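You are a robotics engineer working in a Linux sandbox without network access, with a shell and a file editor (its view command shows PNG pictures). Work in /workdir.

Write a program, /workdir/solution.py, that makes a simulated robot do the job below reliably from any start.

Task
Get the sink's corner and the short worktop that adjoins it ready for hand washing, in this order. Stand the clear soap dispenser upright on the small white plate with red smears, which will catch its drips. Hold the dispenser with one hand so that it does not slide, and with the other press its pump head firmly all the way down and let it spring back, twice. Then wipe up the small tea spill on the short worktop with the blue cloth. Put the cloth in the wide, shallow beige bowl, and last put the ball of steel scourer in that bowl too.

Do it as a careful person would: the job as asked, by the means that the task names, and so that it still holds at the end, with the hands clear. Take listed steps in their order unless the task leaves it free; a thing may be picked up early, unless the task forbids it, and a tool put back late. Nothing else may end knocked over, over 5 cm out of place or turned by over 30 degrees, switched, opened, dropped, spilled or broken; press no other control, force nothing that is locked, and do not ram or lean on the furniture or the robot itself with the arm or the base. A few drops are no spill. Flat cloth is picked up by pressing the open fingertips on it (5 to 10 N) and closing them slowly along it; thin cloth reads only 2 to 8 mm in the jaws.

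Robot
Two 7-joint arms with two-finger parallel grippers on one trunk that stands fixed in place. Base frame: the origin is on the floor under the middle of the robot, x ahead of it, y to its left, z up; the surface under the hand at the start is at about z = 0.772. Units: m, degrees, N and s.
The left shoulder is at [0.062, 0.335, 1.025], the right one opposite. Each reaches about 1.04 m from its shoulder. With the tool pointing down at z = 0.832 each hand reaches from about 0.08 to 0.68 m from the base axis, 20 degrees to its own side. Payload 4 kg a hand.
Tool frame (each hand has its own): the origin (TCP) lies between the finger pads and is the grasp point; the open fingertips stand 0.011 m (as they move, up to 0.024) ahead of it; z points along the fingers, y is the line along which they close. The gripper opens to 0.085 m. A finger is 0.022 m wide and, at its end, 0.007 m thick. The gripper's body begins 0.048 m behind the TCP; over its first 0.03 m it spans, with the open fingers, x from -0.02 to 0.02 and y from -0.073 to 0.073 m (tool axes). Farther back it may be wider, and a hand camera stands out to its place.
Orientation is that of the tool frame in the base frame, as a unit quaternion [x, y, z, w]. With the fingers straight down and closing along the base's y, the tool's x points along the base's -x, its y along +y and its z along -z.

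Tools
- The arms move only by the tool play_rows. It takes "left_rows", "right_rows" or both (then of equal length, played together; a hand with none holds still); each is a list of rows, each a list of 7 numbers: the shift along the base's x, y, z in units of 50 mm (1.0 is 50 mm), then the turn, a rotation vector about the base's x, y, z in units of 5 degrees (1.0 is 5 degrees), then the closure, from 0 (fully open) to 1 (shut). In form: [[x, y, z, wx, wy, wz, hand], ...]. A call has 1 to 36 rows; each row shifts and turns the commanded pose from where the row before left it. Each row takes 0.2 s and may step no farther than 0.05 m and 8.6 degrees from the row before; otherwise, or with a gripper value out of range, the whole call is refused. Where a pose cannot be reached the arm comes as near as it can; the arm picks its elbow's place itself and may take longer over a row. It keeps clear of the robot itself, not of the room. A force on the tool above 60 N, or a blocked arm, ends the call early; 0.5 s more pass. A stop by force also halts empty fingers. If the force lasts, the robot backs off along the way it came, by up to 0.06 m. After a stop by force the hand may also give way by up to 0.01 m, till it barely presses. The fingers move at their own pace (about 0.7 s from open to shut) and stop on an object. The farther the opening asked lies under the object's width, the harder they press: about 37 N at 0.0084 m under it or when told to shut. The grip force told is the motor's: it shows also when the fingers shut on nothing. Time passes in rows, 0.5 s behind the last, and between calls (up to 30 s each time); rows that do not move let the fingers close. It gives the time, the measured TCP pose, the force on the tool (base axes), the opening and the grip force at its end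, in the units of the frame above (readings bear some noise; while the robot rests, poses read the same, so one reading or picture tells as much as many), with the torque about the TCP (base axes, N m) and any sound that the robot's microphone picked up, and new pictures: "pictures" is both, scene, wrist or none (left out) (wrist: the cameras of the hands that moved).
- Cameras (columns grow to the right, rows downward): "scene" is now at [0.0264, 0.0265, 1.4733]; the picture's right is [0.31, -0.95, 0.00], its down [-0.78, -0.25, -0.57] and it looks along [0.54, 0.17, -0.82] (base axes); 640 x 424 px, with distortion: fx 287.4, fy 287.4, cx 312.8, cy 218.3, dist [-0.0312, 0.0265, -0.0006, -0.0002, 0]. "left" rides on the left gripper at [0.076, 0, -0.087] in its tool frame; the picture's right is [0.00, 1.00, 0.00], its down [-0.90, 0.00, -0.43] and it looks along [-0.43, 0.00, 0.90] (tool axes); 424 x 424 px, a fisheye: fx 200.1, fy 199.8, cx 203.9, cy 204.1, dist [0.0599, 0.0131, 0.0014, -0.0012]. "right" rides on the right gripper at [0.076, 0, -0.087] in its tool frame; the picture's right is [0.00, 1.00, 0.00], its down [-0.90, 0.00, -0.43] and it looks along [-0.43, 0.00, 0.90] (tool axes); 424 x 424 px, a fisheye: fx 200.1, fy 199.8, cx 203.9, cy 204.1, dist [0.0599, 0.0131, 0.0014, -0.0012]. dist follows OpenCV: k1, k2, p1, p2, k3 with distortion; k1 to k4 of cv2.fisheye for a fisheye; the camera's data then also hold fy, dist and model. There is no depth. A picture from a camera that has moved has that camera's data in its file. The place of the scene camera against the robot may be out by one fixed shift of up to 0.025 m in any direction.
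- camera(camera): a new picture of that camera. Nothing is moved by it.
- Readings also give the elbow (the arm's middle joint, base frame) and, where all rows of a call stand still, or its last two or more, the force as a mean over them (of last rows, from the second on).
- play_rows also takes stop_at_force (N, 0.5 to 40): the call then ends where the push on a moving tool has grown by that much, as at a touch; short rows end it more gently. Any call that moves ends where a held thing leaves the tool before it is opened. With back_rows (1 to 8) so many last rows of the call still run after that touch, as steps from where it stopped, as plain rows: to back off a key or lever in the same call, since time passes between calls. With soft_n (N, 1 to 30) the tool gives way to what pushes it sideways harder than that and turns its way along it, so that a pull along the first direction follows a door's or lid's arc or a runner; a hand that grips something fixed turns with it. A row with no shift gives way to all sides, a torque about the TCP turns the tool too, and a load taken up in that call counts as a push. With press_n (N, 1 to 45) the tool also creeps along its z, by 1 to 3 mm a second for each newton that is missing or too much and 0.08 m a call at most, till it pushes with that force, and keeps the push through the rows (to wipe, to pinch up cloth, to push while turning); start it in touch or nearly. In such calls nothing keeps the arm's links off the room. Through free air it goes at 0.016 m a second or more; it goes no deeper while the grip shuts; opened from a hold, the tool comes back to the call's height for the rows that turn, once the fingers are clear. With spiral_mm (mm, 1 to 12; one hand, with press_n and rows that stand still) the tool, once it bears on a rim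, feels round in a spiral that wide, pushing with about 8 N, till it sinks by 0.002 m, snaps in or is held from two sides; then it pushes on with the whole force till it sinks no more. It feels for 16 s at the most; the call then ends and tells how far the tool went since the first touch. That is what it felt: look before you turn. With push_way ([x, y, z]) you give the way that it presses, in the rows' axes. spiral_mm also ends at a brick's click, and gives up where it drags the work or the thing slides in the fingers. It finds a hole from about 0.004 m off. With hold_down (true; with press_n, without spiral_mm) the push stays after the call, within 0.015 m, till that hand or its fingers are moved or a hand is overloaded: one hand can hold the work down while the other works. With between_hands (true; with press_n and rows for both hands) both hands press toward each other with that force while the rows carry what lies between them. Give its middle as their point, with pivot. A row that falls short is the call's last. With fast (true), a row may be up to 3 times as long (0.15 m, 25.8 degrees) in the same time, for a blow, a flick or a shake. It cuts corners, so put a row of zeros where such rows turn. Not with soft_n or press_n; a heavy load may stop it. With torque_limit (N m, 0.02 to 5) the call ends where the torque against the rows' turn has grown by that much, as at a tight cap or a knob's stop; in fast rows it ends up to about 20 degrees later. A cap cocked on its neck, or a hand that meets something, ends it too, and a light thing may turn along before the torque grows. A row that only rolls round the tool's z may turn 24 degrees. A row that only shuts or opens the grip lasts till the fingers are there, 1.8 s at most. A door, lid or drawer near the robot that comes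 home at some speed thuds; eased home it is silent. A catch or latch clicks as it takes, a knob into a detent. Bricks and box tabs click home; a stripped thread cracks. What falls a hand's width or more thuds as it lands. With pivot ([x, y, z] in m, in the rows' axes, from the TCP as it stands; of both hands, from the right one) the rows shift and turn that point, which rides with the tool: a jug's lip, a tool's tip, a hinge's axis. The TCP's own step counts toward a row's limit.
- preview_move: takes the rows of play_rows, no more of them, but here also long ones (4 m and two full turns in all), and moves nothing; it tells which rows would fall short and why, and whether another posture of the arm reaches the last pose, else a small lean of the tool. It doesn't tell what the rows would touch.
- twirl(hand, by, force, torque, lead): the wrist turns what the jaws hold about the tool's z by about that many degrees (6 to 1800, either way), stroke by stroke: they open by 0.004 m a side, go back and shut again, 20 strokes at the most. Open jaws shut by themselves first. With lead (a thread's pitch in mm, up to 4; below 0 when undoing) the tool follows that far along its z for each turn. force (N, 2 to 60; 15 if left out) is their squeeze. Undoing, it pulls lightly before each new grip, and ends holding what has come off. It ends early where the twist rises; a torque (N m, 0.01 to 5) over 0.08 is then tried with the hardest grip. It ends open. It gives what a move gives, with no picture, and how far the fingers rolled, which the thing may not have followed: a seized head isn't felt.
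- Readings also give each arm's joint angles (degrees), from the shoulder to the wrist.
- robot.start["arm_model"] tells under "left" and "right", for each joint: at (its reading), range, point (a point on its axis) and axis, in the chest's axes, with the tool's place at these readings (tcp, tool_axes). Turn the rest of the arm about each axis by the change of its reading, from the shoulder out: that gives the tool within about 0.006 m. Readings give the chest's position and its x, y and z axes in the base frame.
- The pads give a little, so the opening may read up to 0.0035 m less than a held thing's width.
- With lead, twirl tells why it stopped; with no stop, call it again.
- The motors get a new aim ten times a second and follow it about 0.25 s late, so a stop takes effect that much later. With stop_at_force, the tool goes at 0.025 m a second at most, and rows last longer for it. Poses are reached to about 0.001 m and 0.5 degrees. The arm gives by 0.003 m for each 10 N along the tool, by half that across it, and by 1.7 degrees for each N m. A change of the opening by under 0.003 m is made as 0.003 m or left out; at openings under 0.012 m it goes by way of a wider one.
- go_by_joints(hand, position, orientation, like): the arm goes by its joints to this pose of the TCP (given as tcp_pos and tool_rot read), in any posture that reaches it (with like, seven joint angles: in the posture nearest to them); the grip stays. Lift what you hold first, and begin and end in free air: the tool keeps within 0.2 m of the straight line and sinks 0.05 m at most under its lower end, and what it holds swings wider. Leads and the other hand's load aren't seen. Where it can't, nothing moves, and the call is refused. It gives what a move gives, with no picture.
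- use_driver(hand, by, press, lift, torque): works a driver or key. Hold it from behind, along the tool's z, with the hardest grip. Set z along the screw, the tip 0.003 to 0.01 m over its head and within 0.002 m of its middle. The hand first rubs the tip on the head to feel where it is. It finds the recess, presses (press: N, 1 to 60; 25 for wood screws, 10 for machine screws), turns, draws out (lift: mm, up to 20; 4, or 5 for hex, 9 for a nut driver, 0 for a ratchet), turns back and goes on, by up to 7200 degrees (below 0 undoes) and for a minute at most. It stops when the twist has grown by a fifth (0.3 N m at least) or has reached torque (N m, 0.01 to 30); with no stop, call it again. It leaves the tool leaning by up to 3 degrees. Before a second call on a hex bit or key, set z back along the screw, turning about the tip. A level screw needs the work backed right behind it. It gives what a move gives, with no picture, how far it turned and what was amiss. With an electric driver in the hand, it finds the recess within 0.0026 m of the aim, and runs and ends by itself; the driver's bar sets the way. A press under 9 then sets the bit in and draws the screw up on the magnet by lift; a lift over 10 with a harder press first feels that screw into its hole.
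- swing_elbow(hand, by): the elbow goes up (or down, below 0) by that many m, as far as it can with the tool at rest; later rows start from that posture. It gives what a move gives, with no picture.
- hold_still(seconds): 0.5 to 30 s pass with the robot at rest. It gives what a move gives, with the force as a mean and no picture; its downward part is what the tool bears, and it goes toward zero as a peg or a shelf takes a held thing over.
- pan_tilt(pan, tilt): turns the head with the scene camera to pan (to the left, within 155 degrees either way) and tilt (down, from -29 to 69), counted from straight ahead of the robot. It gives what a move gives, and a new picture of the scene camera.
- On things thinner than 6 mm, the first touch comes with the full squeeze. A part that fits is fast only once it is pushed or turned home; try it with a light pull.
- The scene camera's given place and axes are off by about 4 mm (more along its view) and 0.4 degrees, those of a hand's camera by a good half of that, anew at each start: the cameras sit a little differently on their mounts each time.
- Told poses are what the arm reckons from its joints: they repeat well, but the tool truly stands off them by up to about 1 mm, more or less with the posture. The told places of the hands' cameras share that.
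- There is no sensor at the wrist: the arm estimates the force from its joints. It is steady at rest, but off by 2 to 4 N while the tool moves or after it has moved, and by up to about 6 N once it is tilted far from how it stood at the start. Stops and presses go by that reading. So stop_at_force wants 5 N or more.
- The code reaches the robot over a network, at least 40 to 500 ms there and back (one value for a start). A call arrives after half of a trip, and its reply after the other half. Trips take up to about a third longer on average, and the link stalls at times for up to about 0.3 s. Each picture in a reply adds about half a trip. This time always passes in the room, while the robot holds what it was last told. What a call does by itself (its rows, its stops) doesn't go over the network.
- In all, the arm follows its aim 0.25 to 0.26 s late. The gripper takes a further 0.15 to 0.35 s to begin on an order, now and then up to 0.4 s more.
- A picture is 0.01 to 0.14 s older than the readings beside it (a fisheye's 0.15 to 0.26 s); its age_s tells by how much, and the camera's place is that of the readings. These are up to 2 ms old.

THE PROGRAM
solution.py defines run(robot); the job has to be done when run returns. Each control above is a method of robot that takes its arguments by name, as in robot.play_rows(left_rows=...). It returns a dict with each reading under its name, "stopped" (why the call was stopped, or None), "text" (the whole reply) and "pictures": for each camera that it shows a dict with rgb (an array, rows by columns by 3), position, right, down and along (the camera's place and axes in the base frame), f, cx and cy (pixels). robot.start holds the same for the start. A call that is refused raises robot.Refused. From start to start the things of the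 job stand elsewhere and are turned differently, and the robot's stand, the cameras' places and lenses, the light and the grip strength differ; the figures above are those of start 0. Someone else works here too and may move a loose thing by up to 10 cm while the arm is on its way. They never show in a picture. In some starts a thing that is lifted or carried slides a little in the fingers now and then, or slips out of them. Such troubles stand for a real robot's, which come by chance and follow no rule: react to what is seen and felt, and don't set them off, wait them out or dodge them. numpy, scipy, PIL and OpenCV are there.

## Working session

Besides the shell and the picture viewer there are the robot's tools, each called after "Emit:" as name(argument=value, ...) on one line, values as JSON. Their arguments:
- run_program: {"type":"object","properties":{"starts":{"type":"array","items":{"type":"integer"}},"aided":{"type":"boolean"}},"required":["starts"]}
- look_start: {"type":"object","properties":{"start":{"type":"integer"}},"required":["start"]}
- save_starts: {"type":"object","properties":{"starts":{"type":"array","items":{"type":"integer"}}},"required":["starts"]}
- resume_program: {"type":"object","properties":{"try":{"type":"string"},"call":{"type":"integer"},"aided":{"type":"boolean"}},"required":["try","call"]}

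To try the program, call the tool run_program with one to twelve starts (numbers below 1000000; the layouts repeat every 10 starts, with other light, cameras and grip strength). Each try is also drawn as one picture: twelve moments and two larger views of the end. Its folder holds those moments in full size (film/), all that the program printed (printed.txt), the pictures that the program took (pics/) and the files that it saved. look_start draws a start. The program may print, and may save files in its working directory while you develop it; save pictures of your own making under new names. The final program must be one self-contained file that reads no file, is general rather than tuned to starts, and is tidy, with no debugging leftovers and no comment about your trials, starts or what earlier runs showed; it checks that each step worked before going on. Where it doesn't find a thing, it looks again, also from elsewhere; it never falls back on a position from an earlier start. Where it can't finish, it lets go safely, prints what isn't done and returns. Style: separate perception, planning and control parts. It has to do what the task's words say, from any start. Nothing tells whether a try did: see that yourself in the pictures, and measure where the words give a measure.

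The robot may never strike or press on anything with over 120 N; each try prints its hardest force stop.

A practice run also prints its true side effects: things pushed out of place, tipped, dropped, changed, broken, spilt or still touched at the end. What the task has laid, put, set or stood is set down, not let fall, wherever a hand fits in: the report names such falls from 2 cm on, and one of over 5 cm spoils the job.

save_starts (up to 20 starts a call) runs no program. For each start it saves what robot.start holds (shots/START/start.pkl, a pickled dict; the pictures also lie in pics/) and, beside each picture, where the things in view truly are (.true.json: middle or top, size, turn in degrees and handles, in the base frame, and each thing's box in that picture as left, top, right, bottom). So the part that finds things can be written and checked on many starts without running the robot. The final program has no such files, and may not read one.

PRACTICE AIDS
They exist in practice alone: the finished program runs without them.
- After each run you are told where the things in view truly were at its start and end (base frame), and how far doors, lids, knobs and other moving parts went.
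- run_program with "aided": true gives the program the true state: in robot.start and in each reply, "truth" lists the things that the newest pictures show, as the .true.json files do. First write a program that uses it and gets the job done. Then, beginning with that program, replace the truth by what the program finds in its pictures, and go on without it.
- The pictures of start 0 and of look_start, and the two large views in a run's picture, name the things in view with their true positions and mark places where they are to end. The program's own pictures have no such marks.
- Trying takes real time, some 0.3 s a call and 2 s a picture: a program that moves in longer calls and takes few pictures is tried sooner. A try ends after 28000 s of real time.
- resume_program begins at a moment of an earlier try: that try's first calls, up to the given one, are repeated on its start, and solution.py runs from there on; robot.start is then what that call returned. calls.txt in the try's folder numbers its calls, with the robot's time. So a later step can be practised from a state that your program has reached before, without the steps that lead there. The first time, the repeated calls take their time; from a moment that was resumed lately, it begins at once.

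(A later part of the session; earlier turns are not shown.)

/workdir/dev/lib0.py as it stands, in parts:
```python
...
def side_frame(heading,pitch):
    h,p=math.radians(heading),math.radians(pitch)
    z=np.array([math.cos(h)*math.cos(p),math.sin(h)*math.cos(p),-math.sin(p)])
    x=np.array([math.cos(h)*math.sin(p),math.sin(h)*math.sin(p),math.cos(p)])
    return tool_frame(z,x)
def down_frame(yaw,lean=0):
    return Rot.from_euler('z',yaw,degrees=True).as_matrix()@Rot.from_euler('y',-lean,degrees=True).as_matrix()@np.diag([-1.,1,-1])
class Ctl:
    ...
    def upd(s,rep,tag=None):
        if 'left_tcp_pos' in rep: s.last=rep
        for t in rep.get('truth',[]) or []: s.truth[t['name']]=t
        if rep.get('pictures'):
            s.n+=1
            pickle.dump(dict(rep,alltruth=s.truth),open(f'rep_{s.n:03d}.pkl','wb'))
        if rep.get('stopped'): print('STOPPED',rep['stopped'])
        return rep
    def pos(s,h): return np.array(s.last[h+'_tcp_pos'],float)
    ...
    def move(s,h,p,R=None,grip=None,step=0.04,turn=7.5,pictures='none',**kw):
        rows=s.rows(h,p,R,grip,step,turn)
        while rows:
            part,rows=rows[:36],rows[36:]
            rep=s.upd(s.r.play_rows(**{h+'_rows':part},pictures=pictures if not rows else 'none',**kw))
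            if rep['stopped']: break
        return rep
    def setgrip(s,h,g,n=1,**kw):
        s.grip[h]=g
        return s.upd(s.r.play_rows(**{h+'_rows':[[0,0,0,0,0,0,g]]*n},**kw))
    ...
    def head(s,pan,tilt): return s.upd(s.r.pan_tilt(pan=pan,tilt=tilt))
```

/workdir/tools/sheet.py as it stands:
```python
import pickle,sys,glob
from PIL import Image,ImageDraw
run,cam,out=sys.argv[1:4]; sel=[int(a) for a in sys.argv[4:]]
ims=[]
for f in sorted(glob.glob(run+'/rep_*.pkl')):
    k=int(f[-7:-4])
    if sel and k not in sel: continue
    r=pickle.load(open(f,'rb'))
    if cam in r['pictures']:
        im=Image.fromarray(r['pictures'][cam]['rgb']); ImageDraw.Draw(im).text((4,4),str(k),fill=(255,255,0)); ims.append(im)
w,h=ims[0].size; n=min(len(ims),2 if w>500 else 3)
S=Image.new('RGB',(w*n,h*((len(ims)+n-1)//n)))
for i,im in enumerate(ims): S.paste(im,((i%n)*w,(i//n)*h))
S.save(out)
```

```bash
cd /workdir; cut -c1-700 runs/004_start1/printed.txt | head -42; python3 tools/sheet.py runs/004_start1 right view/a.png 5 6 7 8 9 14 20 25 28 29 30 33;python3 tools/sheet.py runs/004_start1 scene view/b.png; python3 tools/sheet.py runs/004_start1 left view/c.png
```

```text
 t 6.6 right [0.4672, -0.3266, 1.1341] F [3.7, 1.5, 0.3] T [0.32, 0.31, 0.4] w 0.0852 ff 0.1 q [-57.9, 28.1, -20.6, 106.5, -62.6, 91.3, 133.6] elb [0.1591, -0.499, 1.3972]
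 t 8.3 right [0.4768, -0.2981, 0.9892] F [2.7, 1.0, 0.6] T [0.19, 0.25, 0.28] w 0.0852 ff 0.0 q [-52.9, 44.7, -19.4, 115.0, -63.2, 75.9, 153.9] elb [0.2332, -0.5681, 1.325]
at 9.8 [0.5127, -0.2014, 0.9609] 0.0852 [3.3, 0.1, 0.5] | [0.511, -0.206, 0.972] 0 128.0 -0.0 [[0.511, -0.206, 1.062]] 
grip 12.1 [0.5123, -0.2014, 0.9615] 0.0636 [3.4, 0.4, 0.6] | [0.511, -0.206, 0.972] 0 128.0 -0.0 [[0.511, -0.206, 1.062]] 
lift 13.8 [0.5135, -0.2015, 1.0008] 0.0636 [2.6, 0.2, -2.2] | [0.512, -0.206, 1.011] 0 128.0 -0.0 [[0.512, -0.206, 1.101]] 
over 16.8 [0.4478, -0.0254, 1.0004] 0.0636 [2.3, 1.0, -0.9] | [0.447, -0.03, 1.011] 0 138.0 -0.0 [[0.448, -0.03, 1.101]] 
STOPPED stopped in row 2 (right hand): the force on the tool changed by as much as was asked; the commanded pose now lies on the row's line, as far along as the tool got
down 19.4 [0.4473, -0.0251, 0.9679] 0.0636 [4.2, 1.2, 2.9] | [0.447, -0.03, 0.978] 0 138.0 -0.0 [[0.447, -0.03, 1.068]] stopped in row 2 (right hand): the force on the tool changed by as much as was asked; the commanded pose now lies on the row's line, as far along as t
open 21.0 [0.4474, -0.0252, 0.9679] 0.0852 [3.6, 0.7, 2.3] | [0.446, -0.03, 0.978] 0 138.0 -0.0 [[0.446, -0.03, 1.068]] 
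shut 23.2 [0.4474, -0.0252, 0.968] 0.0636 [3.6, 0.7, 2.3] | [0.447, -0.03, 0.978] 0 138.0 -0.0 [[0.447, -0.03, 1.068]] 
{'stopped': None, 'text': 'every row is in reach', 'every row is in reach': '', 'truth': [{'name': 'clear soap dispenser', 'centre': [0.447, -0.03, 0.978], 'size': [0.064, 0.064, 0.143], 'yaw': 138.0, 'tilt': 0, 'foot_top_z': [0.906, 1.049]}, {'name': 'side plate', 'centre': [0.447, -0.03, 0.91], 'size': [0.2, 0.197, 0.02], 'yaw': -90.0, 'tilt': 0, 'foot_top_z': [0.9, 0.92]}, {'name': 'soap pump', 'centre': [0.449, -0.022, 1.062], 'handles': [[0.447, -0.03, 1.068]], 'moves': 'slides', 'axis': [0.0, 0.0, -1.0], 'now': -0.0, 'shut_open': [0.0, 0.009]}, {'name': 'blue scouring cloth', 'centre': [0.594, 0.179, 0.912], 'corners': [[0.639, 0.156, 0.931], [0.639, 0.242, 0.901], [0.539, 0.212, 0.901
{'stopped': None, 'text': 'left hand would fall short: row 1 (row 1: joint 6 at its end (1 is at the shoulder); short by 0.331 m and 0.0 degrees; no clear posture reaches the last pose from here)', 'left hand would fall short': 'row 1 (row 1: joint 6 at its end (1 is at the shoulder); short by 0.331 m and 0.0 degrees; no clear posture reaches the last pose from here)', 'truth': [{'name': 'clear soap dispenser', 'centre': [0.447, -0.03, 0.978], 'size': [0.064, 0.064, 0.143], 'yaw': 138.0, 'tilt': 0, 'foot_top_z': [0.906, 1.049]}, {'name': 'side plate', 'centre': [0.447, -0.03, 0.91], 'size': [0.2, 0.197, 0.02], 'yaw': -90.0, 'tilt': 0, 'foot_top_z': [0.9, 0.92]}, {'name': 'soap pump', 'centre
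 t 26.3 left [0.4472, -0.0293, 1.1683] F [1.6, -0.4, 0.1] T [0.1, 0.33, -0.23] w 0.0 ff 23.9 q [60.8, 24.9, 31.5, 55.3, -12.1, 93.1, 175.5] elb [0.153, 0.1762, 1.405]
above 27.7 [0.4464, -0.0302, 1.103] 0.0 [-0.2, -1.2, 0.7] | [0.447, -0.03, 0.978] 0 138.0 -0.0 [[0.447, -0.03, 1.068]] 
press 29.0 [0.4462, -0.0306, 1.1016] 0.0 [0.5, -1.6, -0.1] | [0.447, -0.03, 0.978] 0 138.0 -0.0 [[0.447, -0.03, 1.068]] 
press 30.4 [0.4462, -0.0306, 1.0993] 0.0 [0.0, -1.3, 0.7] | [0.447, -0.03, 0.978] 0 138.0 -0.0 [[0.447, -0.03, 1.068]] 
press 31.8 [0.4462, -0.0305, 1.0974] 0.0 [1.2, -1.7, 0.3] | [0.447, -0.03, 0.978] 0 138.0 -0.0 [[0.447, -0.03, 1.068]] 
press 33.2 [0.4461, -0.0305, 1.0954] 0.0 [0.7, -2.3, 1.2] | [0.447, -0.03, 0.978] 0 138.0 -0.0 [[0.447, -0.03, 1.068]] 
press 34.6 [0.4463, -0.0305, 1.0933] 0.0 [-0.3, -2.0, 2.3] | [0.447, -0.03, 0.978] 0 138.0 -0.0 [[0.447, -0.03, 1.068]] 
press 36.0 [0.4463, -0.0305, 1.0928] 0.0 [-1.0, -2.0, 4.2] | [0.447, -0.03, 0.978] 0 138.0 0.0003 [[0.447, -0.03, 1.068]] 
press 37.4 [0.4464, -0.0307, 1.0915] 0.0 [-1.0, -1.9, 5.3] | [0.447, -0.03, 0.978] 0 138.0 0.0016 [[0.447, -0.03, 1.066]] 
press 38.8 [0.4465, -0.0306, 1.0906] 0.0 [-0.5, -0.9, 6.5] | [0.447, -0.03, 0.978] 0 138.0 0.0026 [[0.447, -0.03, 1.065]] 
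press 40.2 [0.4464, -0.0307, 1.0889] 0.0 [-0.4, -1.3, 6.5] | [0.447, -0.03, 0.978] 0 138.0 0.0039 [[0.447, -0.03, 1.064]] 
press 41.6 [0.4463, -0.0305, 1.0878] 0.0 [-0.7, -0.6, 7.2] | [0.447, -0.03, 0.978] 0 138.0 0.0051 [[0.447, -0.03, 1.063]] 
press 43.1 [0.4467, -0.0306, 1.0866] 0.0 [0.2, -1.4, 7.9] | [0.447, -0.03, 0.978] 0 138.0 0.0062 [[0.447, -0.03, 1.062]] 
press 44.6 [0.4465, -0.0307, 1.0853] 0.0 [0.7, -0.8, 8.9] | [0.447, -0.03, 0.978] 0 138.0 0.0077 [[0.447, -0.03, 1.06]] 
press 46.0 [0.4466, -0.0305, 1.0842] 0.0 [-0.9, -0.9, 10.8] | [0.447, -0.03, 0.978] 0 138.0 0.0088 [[0.447, -0.03, 1.059]] 
press 47.4 [0.4466, -0.0306, 1.0839] 0.0 [-1.3, -1.0, 13.3] | [0.447, -0.03, 0.978] 0 138.0 0.009 [[0.447, -0.03, 1.059]] 
up 49.9 [0.4469, -0.0299, 1.0992] 0.0 [0.2, -0.9, -1.8] | [0.447, -0.03, 0.978] 0 138.0 -0.0 [[0.447, -0.03, 1.068]] 
STOPPED stopped in row 1 (left hand): the force on the tool changed by as much as was asked; the commanded pose now lies on the row's line, as far along as the tool got
touch 51.9 [0.4466, -0.0302, 1.0929] 0.0 [-0.9, -0.3, 2.5] | [0.447, -0.03, 0.978] 0 138.0 0.0003 [[0.447, -0.03, 1.068]] stopped in row 1 (left hand): the force on the tool changed by as much as was asked; the commanded pose now lies on the row's line, as far along as th
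press_n 54.8 [0.4471, -0.0302, 1.0835] 0.0 [-4.7, 0.5, 30.5] | [0.447, -0.03, 0.978] 0 138.0 0.009 [[0.447, -0.03, 1.059]] 
t: 54.8
left_tcp_pos: [0.4471, -0.0302, 1.0835]
left_tool_rot: [0.259, 0.962, -0.026, 0.089]
left_contact_force: [-4.7, 0.5, 30.5]
left_mean force: [-3.35, 0.18, 20.93]
left_wrist_torque: [0.54, 0.34, 0.08]
left_width: 0.0
left_finger_force: 22.3
left_joint angles: [61.2, 23.2, 27.1, 73.2, -9.6, 75.4, 174.7]
left_elbow: [0.1459, 0.1858, 1.4112]
```

View /workdir/view/a.png

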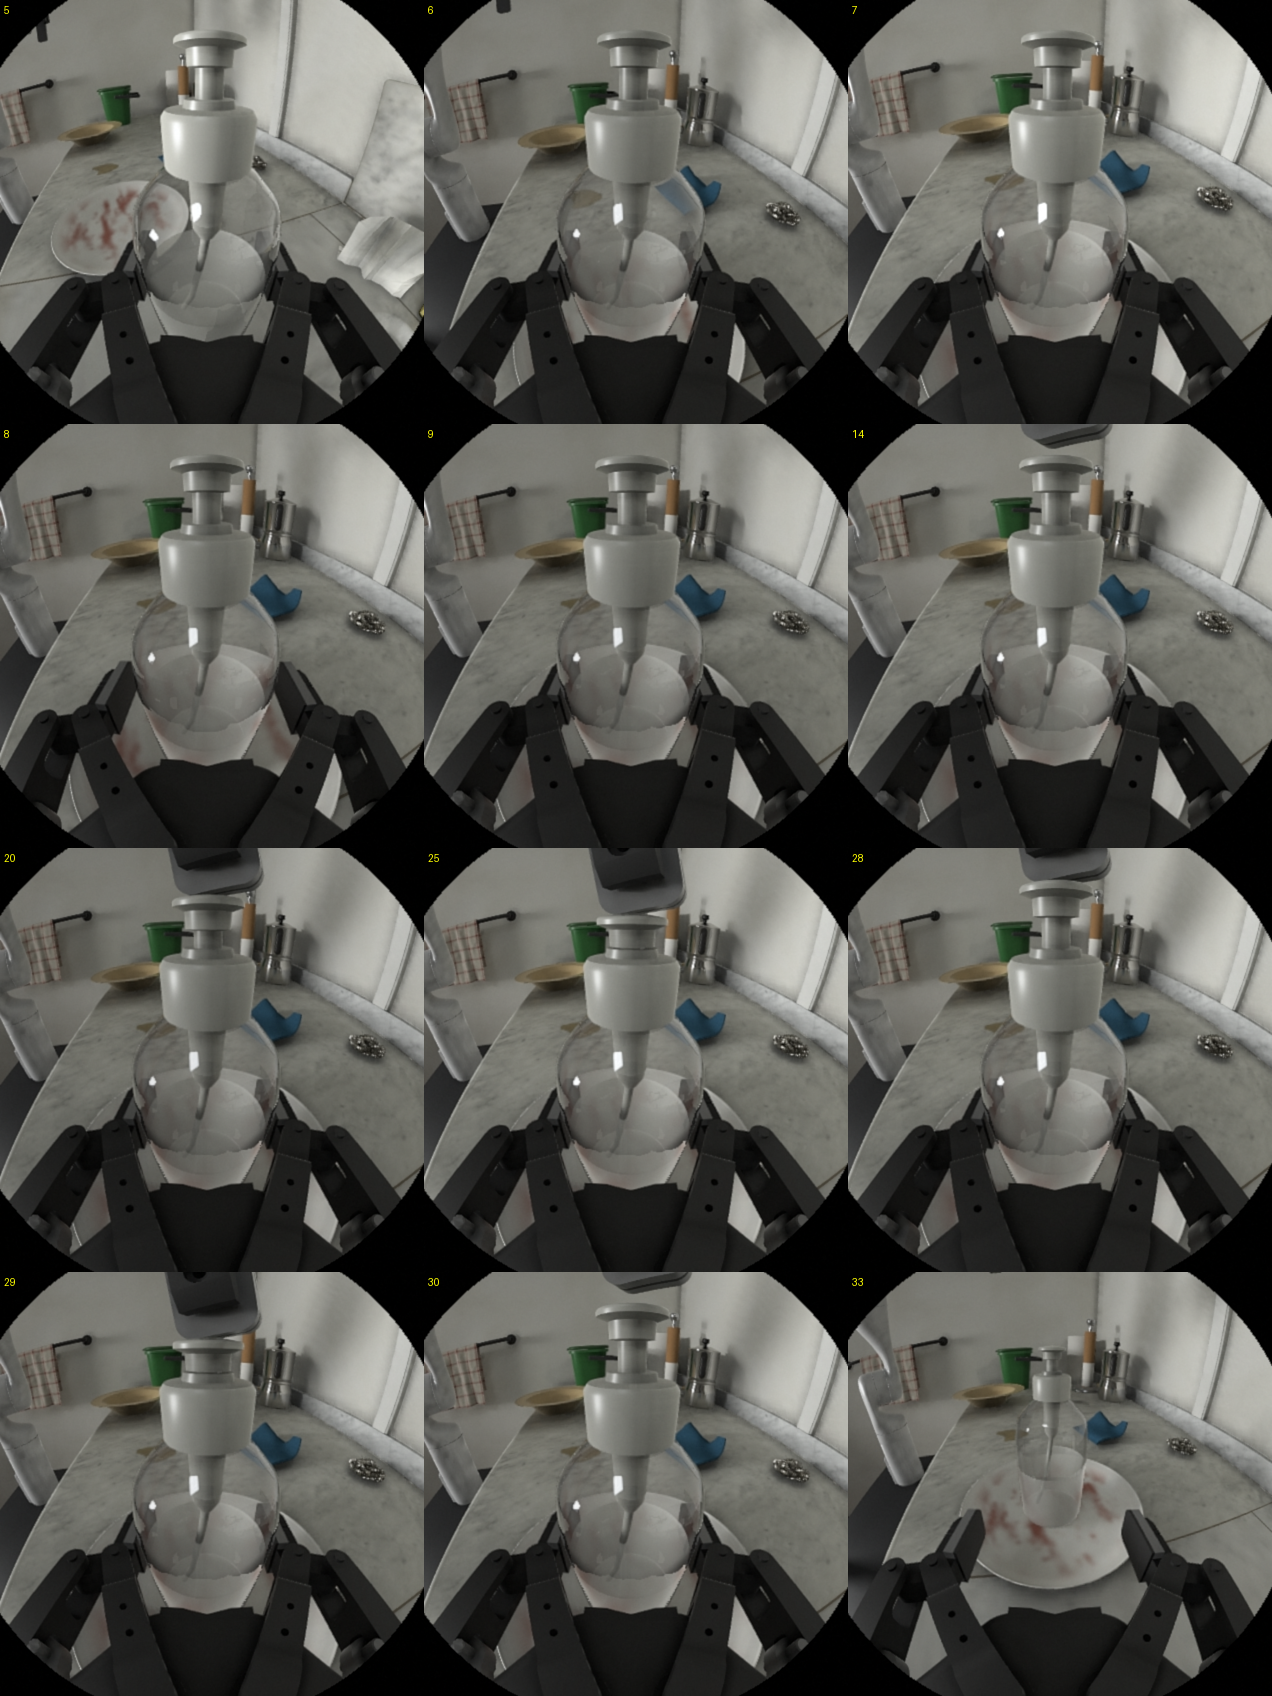

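View /workdir/runs/004_start1/film.png

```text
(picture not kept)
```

```bash
cd /workdir; cat > dev/kin.py <<'E'
import numpy as np, pickle, math
from scipy.spatial.transform import Rotation as Rot
from scipy.optimize import least_squares
exec(open('/workdir/dev/lib0.py').read())
class Kin:
    def __init__(s,start,h):
        m=start['arm_model'][h]; s.at=np.array(m['at']); s.rng=np.array(m['range'])
        C=np.array(start['chest axes']).T; o=np.array(start['chest position'])
        s.pt=np.array(m['point'])@C.T+o; s.ax=np.array(m['axis'])@C.T; s.ax/=np.linalg.norm(s.ax,axis=1)[:,None]
        s.tcp=C@np.array(m['tcp'])+o; s.R=C@np.array(m['tool_axes']).T
    def fk(s,q):
        Rs=Rot.from_rotvec(s.ax*np.radians(q-s.at)[:,None]).as_matrix()
        R=np.eye(3); t=np.zeros(3); P=[];A=[]
        for i in range(7):
            P.append(R@s.pt[i]+t); A.append(R@s.ax[i])
            t=t+R@(s.pt[i]-Rs[i]@s.pt[i]); R=R@Rs[i]
        return R@s.tcp+t,R@s.R,np.array(P),np.array(A)
    def ik(s,p,R,q0,margin=5,wq=0.0,iters=60):
        q=np.array(q0,float); lo=s.rng[:,0]+margin; hi=s.rng[:,1]-margin
        for it in range(iters):
            pp,RR,P,A=s.fk(q)
            e=np.r_[p-pp,0.3*Rot.from_matrix(R@RR.T).as_rotvec()]
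            if np.linalg.norm(e)<2e-4: break
            J=np.vstack([np.cross(A,pp-P).T,0.3*A.T])
            free=np.ones(7,bool)
            for k in range(3):
                Jf=J*free
                dq=np.degrees(Jf.T@np.linalg.solve(Jf@Jf.T+1e-4*np.eye(6),e))
                bad=((q>=hi-1e-6)&(dq>0))|((q<=lo+1e-6)&(dq<0))
                if not bad.any(): break
                free&=~bad
            dq*=min(1,15/max(1e-9,abs(dq).max()))
            q=np.clip(q+dq,lo,hi)
        return q,np.linalg.norm(e)
E
cat > dev/k1.py <<'E'
exec(open('/workdir/dev/kin.py').read())
np.set_printoptions(precision=3,suppress=True,linewidth=200)
st=pickle.load(open('shots/1/start.pkl','rb'))
for i in range(20):
    s=pickle.load(open(f'shots/{i}/start.pkl','rb')); print(i,s['left_joint angles'],s['right_joint angles'])
K=Kin(st,'right'); L=Kin(st,'left')
print(K.fk(np.array([-22.9, 49.2, -32.8, 127.4, -96.1, 55.0, 174.6]))[0], L.fk(np.array([61.2, 23.2, 27.1, 73.2, -9.6, 75.4, 174.7]))[0])
for p in ([0.447,-0.03],[0.447,-0.13],[0.397,-0.08],[0.35,-0.15],[0.55,0.05],[0.428,-0.216],[0.38,-0.3],[0.66,-0.28],[0.7,-0.2]):
    for hd in (20,35,50,65,80,95,110):
        q,e=K.ik(np.array([*p,0.965]),side_frame(hd,10),[-39,50,-35,110,-70,55,145])
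        P=K.fk(q)[2]
        print(p,hd,np.round(q),round(e,3),P[3],P[5])
E
python3 dev/k1.py
```

```text
0 [24.0, -1.1, -2.9, 75.0, -0.1, 106.0, 153.1] [-9.1, 6.6, 32.6, 67.7, -3.8, 106.7, -139.6]
1 [77.2, -8.1, 43.6, 79.2, 5.8, 106.6, 147.8] [32.6, 11.3, -6.3, 61.3, 1.3, 107.5, 141.7]
2 [31.2, 5.2, -1.3, 68.5, 0.1, 106.3, 147.6] [-12.6, 6.7, 33.8, 67.8, -3.9, 106.7, -134.9]
3 [27.7, 1.6, -0.7, 68.0, 0.0, 110.5, 151.6] [28.3, 2.6, -2.0, 71.2, 0.1, 106.1, 149.7]
4 [47.2, -2.7, 19.6, 76.4, 1.0, 106.1, 152.7] [30.3, 7.9, -4.8, 65.5, 0.6, 106.9, 145.0]
5 [33.4, 10.2, -3.8, 62.6, 0.7, 107.2, 143.0] [29.7, 6.3, -4.2, 67.3, 0.5, 106.5, 146.3]
6 [32.0, 1.8, 2.5, 72.1, -0.1, 106.0, 150.5] [33.8, 12.2, -5.8, 60.1, 1.3, 107.7, 141.1]
7 [108.9, -12.4, 64.4, 77.7, 11.7, 107.4, 138.5] [34.5, 10.0, -2.4, 62.8, 0.4, 107.2, 143.3]
8 [32.8, 2.8, 2.6, 71.1, -0.1, 106.1, 149.8] [31.4, 13.7, -9.4, 52.2, 2.4, 114.2, 140.4]
9 [79.0, -3.9, 48.1, 76.5, 3.0, 106.1, 149.9] [-19.9, 6.4, 23.9, 67.5, -2.7, 106.6, -137.1]
10 [50.6, -3.0, 23.3, 72.2, 1.3, 110.7, 153.3] [-5.3, 6.9, 37.2, 67.8, -4.3, 106.8, -138.9]
11 [29.1, 0.5, 0.7, 73.4, 0.0, 106.0, 151.6] [39.8, 14.8, -0.2, 56.5, 0.1, 108.7, 140.1]
12 [26.9, 2.8, -3.7, 71.0, 0.1, 106.2, 149.5] [-21.3, 6.4, 23.2, 67.5, -2.6, 106.6, -136.4]
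13 [31.2, 5.2, -1.4, 68.5, 0.1, 106.2, 147.4] [31.9, 8.1, -3.4, 65.2, 0.5, 106.7, 144.9]
14 [28.9, 0.2, 0.8, 73.8, 0.0, 106.0, 151.9] [32.1, 8.2, -3.3, 65.0, 0.5, 106.8, 144.7]
15 [34.2, 9.1, -1.7, 63.9, 0.3, 107.0, 144.2] [-33.5, 6.4, 13.3, 67.2, -1.5, 106.6, -133.8]
16 [20.2, 2.5, -10.3, 71.5, 0.5, 106.1, 149.6] [33.5, 8.8, -2.4, 64.2, 0.4, 107.0, 144.4]
17 [94.0, -15.2, 50.1, 81.2, 12.1, 108.3, 138.9] [24.0, 20.2, -32.2, 51.8, 11.2, 110.5, 129.3]
18 [31.2, -1.2, 5.3, 69.0, 0.1, 112.2, 154.2] [34.6, 9.2, -1.3, 63.8, 0.2, 107.0, 144.2]
19 [27.6, 1.6, -0.2, 65.3, 0.1, 113.1, 152.4] [29.1, 4.7, -3.3, 69.0, 0.3, 106.2, 147.8]
[ 0.448 -0.026  0.968] [ 0.447 -0.031  1.083]
[0.447, -0.03] 20 [  41.   28.   14.  140. -170.   59.  170.] 0.125 [ 0.214 -0.204  1.395] [ 0.289 -0.197  1.09 ]
[0.447, -0.03] 35 [  43.   33.   13.  140. -170.   66.  170.] 0.088 [ 0.231 -0.178  1.378] [ 0.285 -0.182  1.068]
[0.447, -0.03] 50 [  25.   41.   17.  140. -134.   85.  170.] 0.06 [ 0.312 -0.22   1.343] [ 0.327 -0.272  1.033]
[0.447, -0.03] 65 [  29.   47.   34.  140. -118.  102.  170.] 0.012 [ 0.334 -0.186  1.31 ] [ 0.335 -0.308  1.02 ]
[0.447, -0.03] 80 [  12.   44.   17.  129. -100.   90.  170.] 0.0 [ 0.349 -0.274  1.325] [ 0.394 -0.33   1.019]
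[0.447, -0.03] 95 [-27.  55. -40. 112. -66.  54. 151.] 0.0 [ 0.363 -0.491  1.268] [ 0.473 -0.334  1.019]
[0.447, -0.03] 110 [-21.  59. -37.  97. -50.  68. 137.] 0.0 [ 0.392 -0.463  1.247] [ 0.551 -0.316  1.019]
[0.447, -0.13] 20 [  33.   16.   12.  140. -170.   41.  170.] 0.134 [ 0.161 -0.271  1.429] [ 0.286 -0.234  1.143]
[0.447, -0.13] 35 [ -13.   30.   -9.  140. -125.   63.  170.] 0.108 [ 0.265 -0.383  1.388] [ 0.322 -0.357  1.08 ]
[0.447, -0.13] 50 [  11.   44.   34.  140. -107.  100.  170.] 0.06 [ 0.353 -0.28   1.323] [ 0.328 -0.395  1.032]
[0.447, -0.13] 65 [ 20.  49.  49. 139. -98. 112. 170.] 0.019 [ 0.363 -0.23   1.299] [ 0.332 -0.403  1.038]
[0.447, -0.13] 80 [-43.  52. -38. 125. -73.  54. 163.] 0.0 [ 0.294 -0.561  1.287] [ 0.394 -0.43   1.019]
[0.447, -0.13] 95 [-37.  54. -35. 110. -55.  65. 147.] 0.0 [ 0.325 -0.54   1.275] [ 0.473 -0.434  1.019]
[0.447, -0.13] 110 [-31.  58. -34.  95. -42.  78. 137.] 0.0 [ 0.363 -0.517  1.25 ] [ 0.551 -0.416  1.019]
[0.397, -0.08] 20 [  43.   10.   15.  140. -170.   32.  170.] 0.159 [ 0.121 -0.281  1.438] [ 0.262 -0.213  1.166]
[0.397, -0.08] 35 [  -2.   12.  -28.  140. -157.   33.  170.] 0.138 [ 0.142 -0.339  1.437] [ 0.268 -0.242  1.166]
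[0.397, -0.08] 50 [ -10.   33.   -8.  140. -111.   68.  170.] 0.099 [ 0.282 -0.377  1.379] [ 0.325 -0.351  1.069]
[0.397, -0.08] 65 [  26.   49.   48.  140. -100.  112.  170.] 0.049 [ 0.352 -0.196  1.296] [ 0.335 -0.368  1.034]
[0.397, -0.08] 80 [-56.  80. -76. 135. -77.   7. 170.] 0.0 [ 0.285 -0.677  1.103] [ 0.344 -0.38   1.019]
[0.397, -0.08] 95 [-35.  53. -38. 121. -63.  57. 156.] 0.0 [ 0.329 -0.526  1.283] [ 0.423 -0.384  1.019]
[0.397, -0.08] 110 [-28.  56. -37. 107. -48.  69. 143.] 0.0 [ 0.36  -0.5    1.266] [ 0.501 -0.366  1.019]
[0.35, -0.15] 20 [ -39.  -83.  -96.  140. -170.    1.   83.] 0.131 [-0.272 -0.075  1.068] [ 0.037 -0.069  1.011]
[0.35, -0.15] 35 [-77.  60. -73. 140. -94.  17. 170.] 0.164 [ 0.133 -0.685  1.238] [ 0.282 -0.462  1.074]
[0.35, -0.15] 50 [-76.  82. -75. 140. -76.   7. 170.] 0.108 [ 0.151 -0.735  1.092] [ 0.286 -0.463  1.011]
[0.35, -0.15] 65 [-69.  66. -59. 140. -72.  28. 170.] 0.053 [ 0.189 -0.691  1.199] [ 0.29  -0.458  1.013]
[0.35, -0.15] 80 [-61.  57. -49. 140. -67.  42. 169.] 0.0 [ 0.222 -0.641  1.258] [ 0.297 -0.45   1.019]
[0.35, -0.15] 95 [-46.  50. -34. 126. -54.  63. 158.] 0.0 [ 0.28  -0.564  1.297] [ 0.376 -0.454  1.019]
[0.35, -0.15] 110 [-38.  53. -34. 113. -42.  73. 148.] 0.0 [ 0.318 -0.541  1.282] [ 0.454 -0.436  1.019]
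[0.55, 0.05] 20 [  38.   40.   11.  132. -170.   70.  170.] 0.102 [ 0.275 -0.167  1.348] [ 0.333 -0.172  1.039]
[0.55, 0.05] 35 [  42.   42.   12.  132. -170.   74.  170.] 0.033 [ 0.276 -0.146  1.336] [ 0.327 -0.16   1.026]
[0.55, 0.05] 50 [  35.   44.   12.  130. -155.   77.  170.] 0.0 [ 0.302 -0.168  1.329] [ 0.354 -0.183  1.019]
[0.55, 0.05] 65 [  14.   45.   -3.  121. -128.   69.  170.] 0.0 [ 0.35  -0.263  1.323] [ 0.421 -0.226  1.019]
[0.55, 0.05] 80 [-18.  60. -46. 106. -91.  39. 162.] 0.0 [ 0.4   -0.45   1.242] [ 0.497 -0.25   1.019]
[0.55, 0.05] 95 [-13.  61. -38.  90. -64.  55. 137.] 0.0 [ 0.415 -0.421  1.231] [ 0.577 -0.254  1.019]
[0.55, 0.05] 110 [ -7.  67. -35.  70. -49.  73. 123.] 0.0 [ 0.441 -0.387  1.194] [ 0.654 -0.236  1.019]
[0.428, -0.216] 20 [ -65.   29.  -56.  140. -123.   35.  170.] 0.148 [ 0.137 -0.516  1.395] [ 0.282 -0.423  1.132]
[0.428, -0.216] 35 [-61.  38. -37. 140. -97.  52. 170.] 0.099 [ 0.176 -0.556  1.36 ] [ 0.276 -0.477  1.073]
[0.428, -0.216] 50 [-81.  84. -79. 140.  23.  -4.  70.] 0.036 [ 0.113 -0.745  1.072] [ 0.274 -0.481  1.017]
[0.428, -0.216] 65 [-69.  57. -50. 135. -74.  41. 170.] 0.0 [ 0.18  -0.661  1.256] [ 0.299 -0.492  1.019]
[0.428, -0.216] 80 [-53.  50. -32. 122. -59.  64. 157.] 0.0 [ 0.248 -0.591  1.297] [ 0.375 -0.516  1.019]
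[0.428, -0.216] 95 [-46.  53. -31. 108. -46.  75. 146.] 0.0 [ 0.287 -0.577  1.279] [ 0.454 -0.52   1.019]
[0.428, -0.216] 110 [-39.  58. -32.  94. -36.  86. 139.] 0.0 [ 0.33  -0.558  1.253] [ 0.532 -0.502  1.019]
[0.38, -0.3] 20 [-105.   74.  -63.  140.  -71.   22.  170.] 0.127 [-0.051 -0.716  1.149] [ 0.179 -0.563  0.999]
[0.38, -0.3] 35 [-97.  62. -52. 140. -68.  37. 170.] 0.072 [ 0.009 -0.696  1.226] [ 0.19  -0.559  1.008]
[0.38, -0.3] 50 [-89.  55. -44. 140. -65.  47. 170.] 0.019 [ 0.06  -0.672  1.271] [ 0.202 -0.553  1.016]
[0.38, -0.3] 65 [-72.  47. -27. 132. -57.  65. 166.] 0.0 [ 0.15  -0.624  1.313] [ 0.251 -0.576  1.019]
[0.38, -0.3] 80 [-64.  49. -27. 119. -46.  74. 155.] 0.0 [ 0.192 -0.617  1.303] [ 0.327 -0.6    1.019]
[0.38, -0.3] 95 [-57.  52. -28. 107. -37.  84. 148.] 0.0 [ 0.237 -0.61   1.284] [ 0.406 -0.604  1.019]
[0.38, -0.3] 110 [-49.  56. -29.  96. -29.  93. 143.] 0.0 [ 0.284 -0.597  1.261] [ 0.484 -0.586  1.019]
[0.66, -0.28] 20 [   1.   44.   14.  132. -149.   80.  169.] 0.0 [ 0.352 -0.332  1.328] [ 0.374 -0.384  1.019]
[0.66, -0.28] 35 [ -23.   45.   -5.  121. -122.   69.  170.] 0.0 [ 0.331 -0.452  1.323] [ 0.41  -0.455  1.019]
[0.66, -0.28] 50 [-48.  55. -36. 106. -88.  49. 158.] 0.0 [ 0.287 -0.589  1.267] [ 0.464 -0.513  1.019]
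[0.66, -0.28] 65 [-43.  59. -31.  90. -66.  62. 138.] 0.0 [ 0.316 -0.58   1.247] [ 0.531 -0.556  1.019]
[0.66, -0.28] 80 [-38.  65. -29.  70. -53.  79. 126.] 0.0 [ 0.355 -0.57   1.206] [ 0.607 -0.58   1.019]
[0.66, -0.28] 95 [-31.  74. -29.  46. -44.  98. 117.] 0.0 [ 0.401 -0.545  1.145] [ 0.687 -0.584  1.019]
[0.66, -0.28] 110 [-28.  90. -81.  22.   4. 112.  98.] 0.018 [ 0.428 -0.535  1.032] [ 0.741 -0.565  1.02 ]
[0.7, -0.2] 20 [  12.   44.   11.  125. -162.   71.  169.] 0.0 [ 0.349 -0.275  1.325] [ 0.414 -0.304  1.019]
[0.7, -0.2] 35 [  -9.   46.   -3.  117. -135.   66.  170.] 0.0 [ 0.356 -0.383  1.319] [ 0.45  -0.375  1.019]
[0.7, -0.2] 50 [ -38.   58.  -40.  104. -100.   42.  164.] 0.0 [ 0.333 -0.553  1.254] [ 0.504 -0.434  1.019]
[0.7, -0.2] 65 [-35.  60. -33.  88. -72.  55. 139.] 0.0 [ 0.355 -0.541  1.238] [ 0.571 -0.476  1.019]
[0.7, -0.2] 80 [-30.  66. -30.  68. -56.  72. 124.] 0.0 [ 0.39  -0.526  1.198] [ 0.647 -0.5    1.019]
[0.7, -0.2] 95 [-23.  76. -29.  41. -47.  94. 113.] 0.0 [ 0.433 -0.494  1.13 ] [ 0.727 -0.504  1.019]
[0.7, -0.2] 110 [-14.  92. -99.   7.  21. 112.  96.] 0.026 [ 0.465 -0.445  1.017] [ 0.777 -0.485  1.019]
```

```bash
cd /workdir; cat > dev/e4.py <<'E'
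def run(robot):
    c=Ctl(robot)
    def tr(tag,n='blue scouring cloth',h='left'):
        t=c.truth[n]; l=c.last
        print(tag,l['t'],l[h+'_tcp_pos'],l[h+'_width'],l[h+'_finger_force'],l[h+'_contact_force'],l[h+'_joint angles'][-1],'|',t['centre'],t.get('top_z'),t.get('lies_open'),t.get('own_corners'))
    c.head(10,52)
    cl=np.array(c.truth['blue scouring cloth']['centre'])
    pl=np.array(c.truth['side plate']['centre'])
    sp=np.array([pl[0]-0.035,pl[1]+0.225,0.9])
    R=down_frame(20)
    c.move('left',[sp[0]+0.02,sp[1],1.08],R,pictures='both'); tr('look')
    c.move('left',[cl[0]-0.005,cl[1],1.02],R,grip=0.15,pictures='both'); tr('above')
    c.move('left',[cl[0]-0.005,cl[1],0.945],R,pictures='wrist'); tr('near')
    c.move('left',[cl[0]-0.005,cl[1],0.905],R,stop_at_force=6,pictures='wrist'); tr('touch')
    rows=[[0,0,0,0,0,0,0.15]]*3+[[0,0,0,0,0,0,float(g)] for g in np.linspace(0.15,1,20)]+[[0,0,0,0,0,0,1]]*4
    c.grip['left']=1.0
    c.upd(robot.play_rows(left_rows=rows,press_n=7,pictures='both')); tr('pinch')
    c.move('left',[cl[0]-0.005,cl[1],1.0],R,step=0.015,pictures='both'); tr('lift')
    c.move('left',[sp[0]+0.05,sp[1],1.0],R,step=0.02,pictures='both'); tr('over')
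    c.move('left',[sp[0]+0.05,sp[1],0.915],R,stop_at_force=5,pictures='both'); tr('down')
    rows=[[0,0,0,0,0,0,1]]*2+[[-0.2,0,0,0,0,0,1]]*10
    c.upd(robot.play_rows(left_rows=rows,press_n=7,pictures='both')); tr('wipe')
    p=c.pos('left')
    c.move('left',[p[0],p[1],1.0],R,step=0.02,pictures='wrist'); tr('up')
    c.move('left',[sp[0]+0.1,sp[1],1.05],R,step=0.02,pictures='both'); tr('look')
    b=np.array(c.truth['pasta bowl']['centre'])
    R=down_frame(45)
    c.move('left',[b[0],b[1],1.05],R,step=0.02,pictures='both'); tr('bowl')
    c.move('left',[b[0],b[1],0.945],R,stop_at_force=5,pictures='both'); tr('down')
    c.setgrip('left',0.4,pictures='both'); tr('open')
    c.move('left',[b[0],b[1],1.08],R,step=0.02,pictures='both'); tr('up')
    s=np.array(c.truth['steel scourer']['centre']); n='steel scourer'
    R=down_frame(0,22)
    c.move('left',s-0.15*R[:,2],R,grip=0,pictures='both'); tr('sc',n)
    c.move('left',s-0.07*R[:,2],R,grip=0,pictures='wrist'); tr('sc',n)
    c.move('left',[s[0]-0.005,s[1],0.927],R,stop_at_force=6,pictures='wrist'); tr('sc',n)
    c.setgrip('left',1,pictures='both'); tr('shut',n)
    c.move('left',s-0.15*R[:,2],R,step=0.015,pictures='both'); tr('lift',n)
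    R=down_frame(45)
    c.move('left',[b[0],b[1],1.05],R,step=0.02,pictures='both'); tr('bowl',n)
    c.move('left',[b[0],b[1],0.93],R,stop_at_force=5,pictures='both'); tr('down',n)
    c.setgrip('left',0.1,pictures='both'); tr('open',n)
    c.move('left',[b[0],b[1],1.1],R,step=0.02,pictures='both'); tr('up',n); tr('up')
    print(' '*1500)
E
cat dev/lib0.py dev/e4.py > solution.py
```

```text
(no output)
```

Emit:
run_program(starts=[2], aided=true)

```text
start 2: the program ran to its end; ended at 73 s after 25 calls; force stops 0; side effects: blue cloth was laid on the spill, not wiped over it; picture: runs/005_start2/film.png
truly, at the start (base frame, m): clear soap dispenser middle [0.658, -0.276, 0.972], turned 113.0 degrees; side plate middle [0.447, -0.08, 0.91], turned -90.0 degrees; soap pump middle [0.663, -0.27, 1.056], slid to -0.0 (shut 0.0, open 0.009); blue scouring cloth middle [0.594, 0.129, 0.912], its own corners [[0.539, 0.162, 0.901], [0.561, 0.072, 0.901], [0.639, 0.106, 0.931], [0.639, 0.192, 0.901]], 94% lying open; pasta bowl middle [0.374, 0.413, 0.922], turned -46.0 degrees; steel scourer middle [0.775, 0.059, 0.912], turned -130.0 degrees; cold tap middle [0.705, -0.764, 1.154], turned to 0.0 degrees (shut 0.0, open 90.0)
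truly, at the end (base frame, m): clear soap dispenser middle [0.658, -0.276, 0.972], turned 113.0 degrees; side plate middle [0.447, -0.08, 0.91], turned -90.0 degrees; soap pump middle [0.663, -0.27, 1.056], slid to -0.0 (shut 0.0, open 0.009); blue scouring cloth middle [0.373, 0.426, 0.916], its own corners [[0.313, 0.433, 0.925], [0.361, 0.361, 0.912], [0.417, 0.418, 0.934], [0.393, 0.496, 0.946]], 90% lying open; pasta bowl middle [0.374, 0.413, 0.922], turned -46.0 degrees; steel scourer middle [0.371, 0.408, 0.922], turned -98.0 degrees; food waste caddy lid middle [0.429, 0.67, 1.065], turned to -0.0 degrees (shut 0.0, open 108.0); food waste caddy middle [0.43, 0.67, 0.979], turned -90.0 degrees; food waste caddy handle middle [0.505, 0.669, 1.025], turned to -94.0 degrees (shut -94.0, open 94.0); hot tap middle [0.705, -0.623, 1.15], turned to 0.0 degrees (shut 0.0, open 90.0); knob middle [0.72, 0.58, 1.175], turned -90.0 degrees; spent kitchen roll core middle [0.72, 0.58, 1.024], turned -90.0 degrees; coffee pot middle [0.74, 0.39, 1.0], turned -120.0 degrees; kitchen roll stand middle [0.72, 0.58, 1.037], turned -90.0 degrees; cold tap middle [0.705, -0.764, 1.154], turned to 0.0 degrees (shut 0.0, open 90.0)
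truly, parts that move: soap pump slides from 0 (shut) to 9 (open) mm: -0 at the start, -0 to -0 on the way, -0 at the end; cold tap turns from 0 (shut) to 90 (open) degrees: 0 at the start, 0 to 0 on the way, 0 at the end; hot tap turns from 0 (shut) to 90 (open) degrees: 0 at the start, 0 to 0 on the way, 0 at the end; food waste caddy lid turns from 0 (shut) to 108 (open) degrees: -0 at the start, -0 to -0 on the way, -0 at the end; food waste caddy handle turns from -94 (shut) to 94 (open) degrees: -94 at the start, -94 to -94 on the way, -94 at the end; left pan cupboard door turns from 0 (shut) to 108 (open) degrees: 0 at the start, 0 to 0 on the way, 0 at the end
, 0.0588, 0.928] 0.0564 35.3 [-0.3, 0.9, 2.9] 152.0 | [0.775, 0.059, 0.913] None None None
lift 57.1 [0.7183, 0.0583, 1.0508] 0.0564 35.5 [-0.7, 0.5, -0.3] 151.9 | [0.724, 0.059, 1.036] None None None
bowl 62.9 [0.3722, 0.4137, 1.0512] 0.0564 36.0 [-0.4, -1.3, 1.1] 150.8 | [0.372, 0.413, 1.035] None None None
STOPPED stopped in row 4 (left hand): the force on the tool changed by as much as was asked; the commanded pose now lies on the row's line, as far along as the tool got
down 68.3 [0.3746, 0.4133, 0.9434] 0.0528 35.7 [-1.2, 0.7, 0.3] 153.1 | [0.375, 0.414, 0.925] None None None
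open 70.1 [0.3747, 0.4132, 0.9434] 0.0765 0.0 [-1.0, 0.8, 0.2] 153.0 | [0.371, 0.408, 0.922] None None None
up 72.6 [0.3734, 0.4131, 1.1011] 0.0765 0.0 [-0.9, -1.0, 0.1] 150.4 | [0.371, 0.408, 0.922] None None None
up 72.6 [0.3734, 0.4131, 1.1011] 0.0765 0.0 [-0.9, -1.0, 0.1] 150.4 | [0.373, 0.426, 0.916] 0.946 0.9 [[0.313, 0.433, 0.925], [0.361, 0.361, 0.912], [0.417, 0.418, 0.934], [0.393, 0.496, 0.946]]
```

```bash
cd /workdir; cut -c1-260 runs/005_start2/printed.txt | head -24; python3 tools/sheet.py runs/005_start2 left view/a.png 3 4 6 7 8 10 11 13 14;python3 tools/sheet.py runs/005_start2 left view/c.png 15 17 18 20 21 22 24 26; cat > tools/zoom.py <<'E'
import pickle,sys
import numpy as np,cv2
from PIL import Image,ImageDraw
run,out,R=sys.argv[1],sys.argv[2],int(sys.argv[3]); sel=[int(a) for a in sys.argv[4:]]
ims=[]
for k in sel:
    r=pickle.load(open(f'{run}/rep_{k:03d}.pkl','rb'))
    if 'scene' not in r['pictures']: continue
    p=r['pictures']['scene']; d=np.array(r['left_tcp_pos'])-p['position']
    u=int(p['cx']+p['f']*(d@p['right'])/(d@p['along'])); v=int(p['cy']+p['f']*(d@p['down'])/(d@p['along']))
    im=Image.fromarray(p['rgb']).crop((u-R,v-R,u+R,v+R)).resize((320,320),Image.BICUBIC); ImageDraw.Draw(im).text((4,4),str(k),fill=(255,255,0)); ims.append(im)
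S=Image.new('RGB',(320*4,320*((len(ims)+3)//4)))
for i,im in enumerate(ims): S.paste(im,((i%4)*320,(i//4)*320))
S.save(out)
E
python3 tools/zoom.py runs/005_start2 view/b.png 55 7 8 9 10 11 13 14 15
```

```text
look 3.1 [0.432, 0.145, 1.0789] 0.0852 0.0 [-0.7, 0.9, 1.6] 134.2 | [0.594, 0.129, 0.912] 0.931 0.94 [[0.539, 0.162, 0.901], [0.561, 0.072, 0.901], [0.639, 0.106, 0.931], [0.639, 0.192, 0.901]]
above 4.8 [0.5895, 0.1292, 1.0212] 0.0723 0.1 [-2.1, -1.2, 1.5] 140.9 | [0.594, 0.129, 0.912] 0.931 0.94 [[0.539, 0.162, 0.901], [0.561, 0.072, 0.901], [0.639, 0.106, 0.931], [0.639, 0.192, 0.901]]
near 6.0 [0.5889, 0.1284, 0.9445] 0.0723 0.1 [0.6, 0.5, 1.6] 140.3 | [0.594, 0.129, 0.912] 0.931 0.94 [[0.539, 0.162, 0.901], [0.561, 0.072, 0.901], [0.639, 0.106, 0.931], [0.639, 0.192, 0.901]]
STOPPED stopped in row 1 (left hand): the force on the tool changed by as much as was asked; the commanded pose now lies on the row's line, as far along as the tool got
touch 8.3 [0.5892, 0.1292, 0.9169] 0.0723 0.2 [-0.6, -0.2, 2.6] 141.0 | [0.594, 0.129, 0.905] 0.924 0.99 [[0.537, 0.163, 0.904], [0.558, 0.072, 0.901], [0.635, 0.103, 0.924], [0.646, 0.191, 0.901]]
pinch 18.6 [0.5893, 0.1286, 0.9251] 0.0021 35.9 [-0.8, 0.6, 8.1] 140.7 | [0.589, 0.134, 0.913] 0.936 0.49 [[0.555, 0.14, 0.901], [0.546, 0.102, 0.901], [0.635, 0.125, 0.901], [0.596, 0.194, 0.905]]
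lift 20.4 [0.5878, 0.1293, 0.9961] 0.0021 35.8 [-1.0, -0.1, -0.4] 140.4 | [0.59, 0.133, 0.98] 1.006 0.36 [[0.549, 0.135, 0.961], [0.546, 0.104, 0.969], [0.628, 0.117, 0.965], [0.627, 0.183, 0.959]]
over 22.5 [0.4615, 0.1449, 0.9998] 0.0021 35.5 [0.6, -2.6, -1.5] 136.1 | [0.463, 0.148, 0.983] 1.009 0.35 [[0.423, 0.151, 0.964], [0.419, 0.12, 0.972], [0.502, 0.133, 0.968], [0.5, 0.199, 0.962]]
STOPPED stopped in row 1 (left hand): the force on the tool changed by as much as was asked; the commanded pose now lies on the row's line, as far along as the tool got
down 23.9 [0.4622, 0.1451, 0.9944] 0.0021 35.6 [1.4, 0.1, 1.8] 136.1 | [0.464, 0.149, 0.978] 1.004 0.36 [[0.424, 0.151, 0.959], [0.42, 0.12, 0.966], [0.502, 0.133, 0.963], [0.5, 0.199, 0.957]]
wipe 27.0 [0.3625, 0.1445, 0.9679] 0.0021 35.4 [0.0, 0.5, 0.8] 128.4 | [0.365, 0.148, 0.951] 0.977 0.35 [[0.324, 0.15, 0.932], [0.32, 0.119, 0.94], [0.403, 0.133, 0.936], [0.401, 0.199, 0.93]]
up 28.2 [0.3621, 0.1448, 1.0002] 0.0021 36.0 [-1.1, 0.8, -1.9] 128.4 | [0.364, 0.148, 0.984] 1.01 0.35 [[0.324, 0.151, 0.964], [0.32, 0.12, 0.972], [0.402, 0.133, 0.969], [0.401, 0.199, 0.963]]
look 30.5 [0.5121, 0.1451, 1.0487] 0.0021 35.9 [1.0, -1.6, 0.2] 138.0 | [0.514, 0.148, 1.032] 1.058 0.36 [[0.473, 0.151, 1.013], [0.47, 0.12, 1.021], [0.552, 0.133, 1.017], [0.55, 0.199, 1.011]]
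bowl 34.5 [0.3745, 0.4123, 1.0509] 0.0021 35.9 [0.4, -1.0, 0.3] 150.4 | [0.374, 0.416, 1.034] 1.06 0.36 [[0.337, 0.4, 1.015], [0.347, 0.372, 1.023], [0.416, 0.419, 1.019], [0.384, 0.477, 1.013]]
down 39.5 [0.3735, 0.4126, 0.9451] 0.0021 36.0 [-0.2, -1.3, 1.3] 153.8 | [0.373, 0.417, 0.93] 0.955 0.41 [[0.336, 0.401, 0.909], [0.339, 0.378, 0.918], [0.416, 0.425, 0.914], [0.369, 0.481, 0.927]]
open 41.4 [0.3734, 0.4125, 0.9453] 0.0516 0.0 [-0.2, -1.2, 1.3] 153.9 | [0.372, 0.424, 0.927] 0.946 0.88 [[0.312, 0.431, 0.924], [0.357, 0.364, 0.91], [0.424, 0.416, 0.933], [0.389, 0.499, 0.946]]
up 43.6 [0.374, 0.4134, 1.0796] 0.0516 0.0 [0.2, 1.6, 0.1] 151.0 | [0.372, 0.425, 0.925] 0.946 0.9 [[0.312, 0.434, 0.925], [0.359, 0.363, 0.909], [0.423, 0.417, 0.933], [0.39, 0.499, 0.946]]
sc 47.7 [0.7188, 0.0583, 1.0504] 0.0852 0.0 [0.9, 0.3, 0.0] 152.6 | [0.775, 0.059, 0.912] None None None
sc 49.6 [0.7494, 0.0591, 0.9773] 0.0852 0.0 [0.8, 0.4, -0.3] 152.2 | [0.775, 0.059, 0.912] None None None
sc 52.5 [0.7698, 0.0588, 0.9276] 0.0852 0.0 [-0.4, 0.8, 1.1] 152.0 | [0.775, 0.059, 0.912] None None None
shut 54.6 [0.7698, 0.0588, 0.928] 0.0564 35.3 [-0.3, 0.9, 2.9] 152.0 | [0.775, 0.059, 0.913] None None None
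lift 57.1 [0.7183, 0.0583, 1.0508] 0.0564 35.5 [-0.7, 0.5, -0.3] 151.9 | [0.724, 0.059, 1.036] None None None
bowl 62.9 [0.3722, 0.4137, 1.0512] 0.0564 36.0 [-0.4, -1.3, 1.1] 150.8 | [0.372, 0.413, 1.035] None None None
STOPPED stopped in row 4 (left hand): the force on the tool changed by as much as was asked; the commanded pose now lies on the row's line, as far along as the tool got
```

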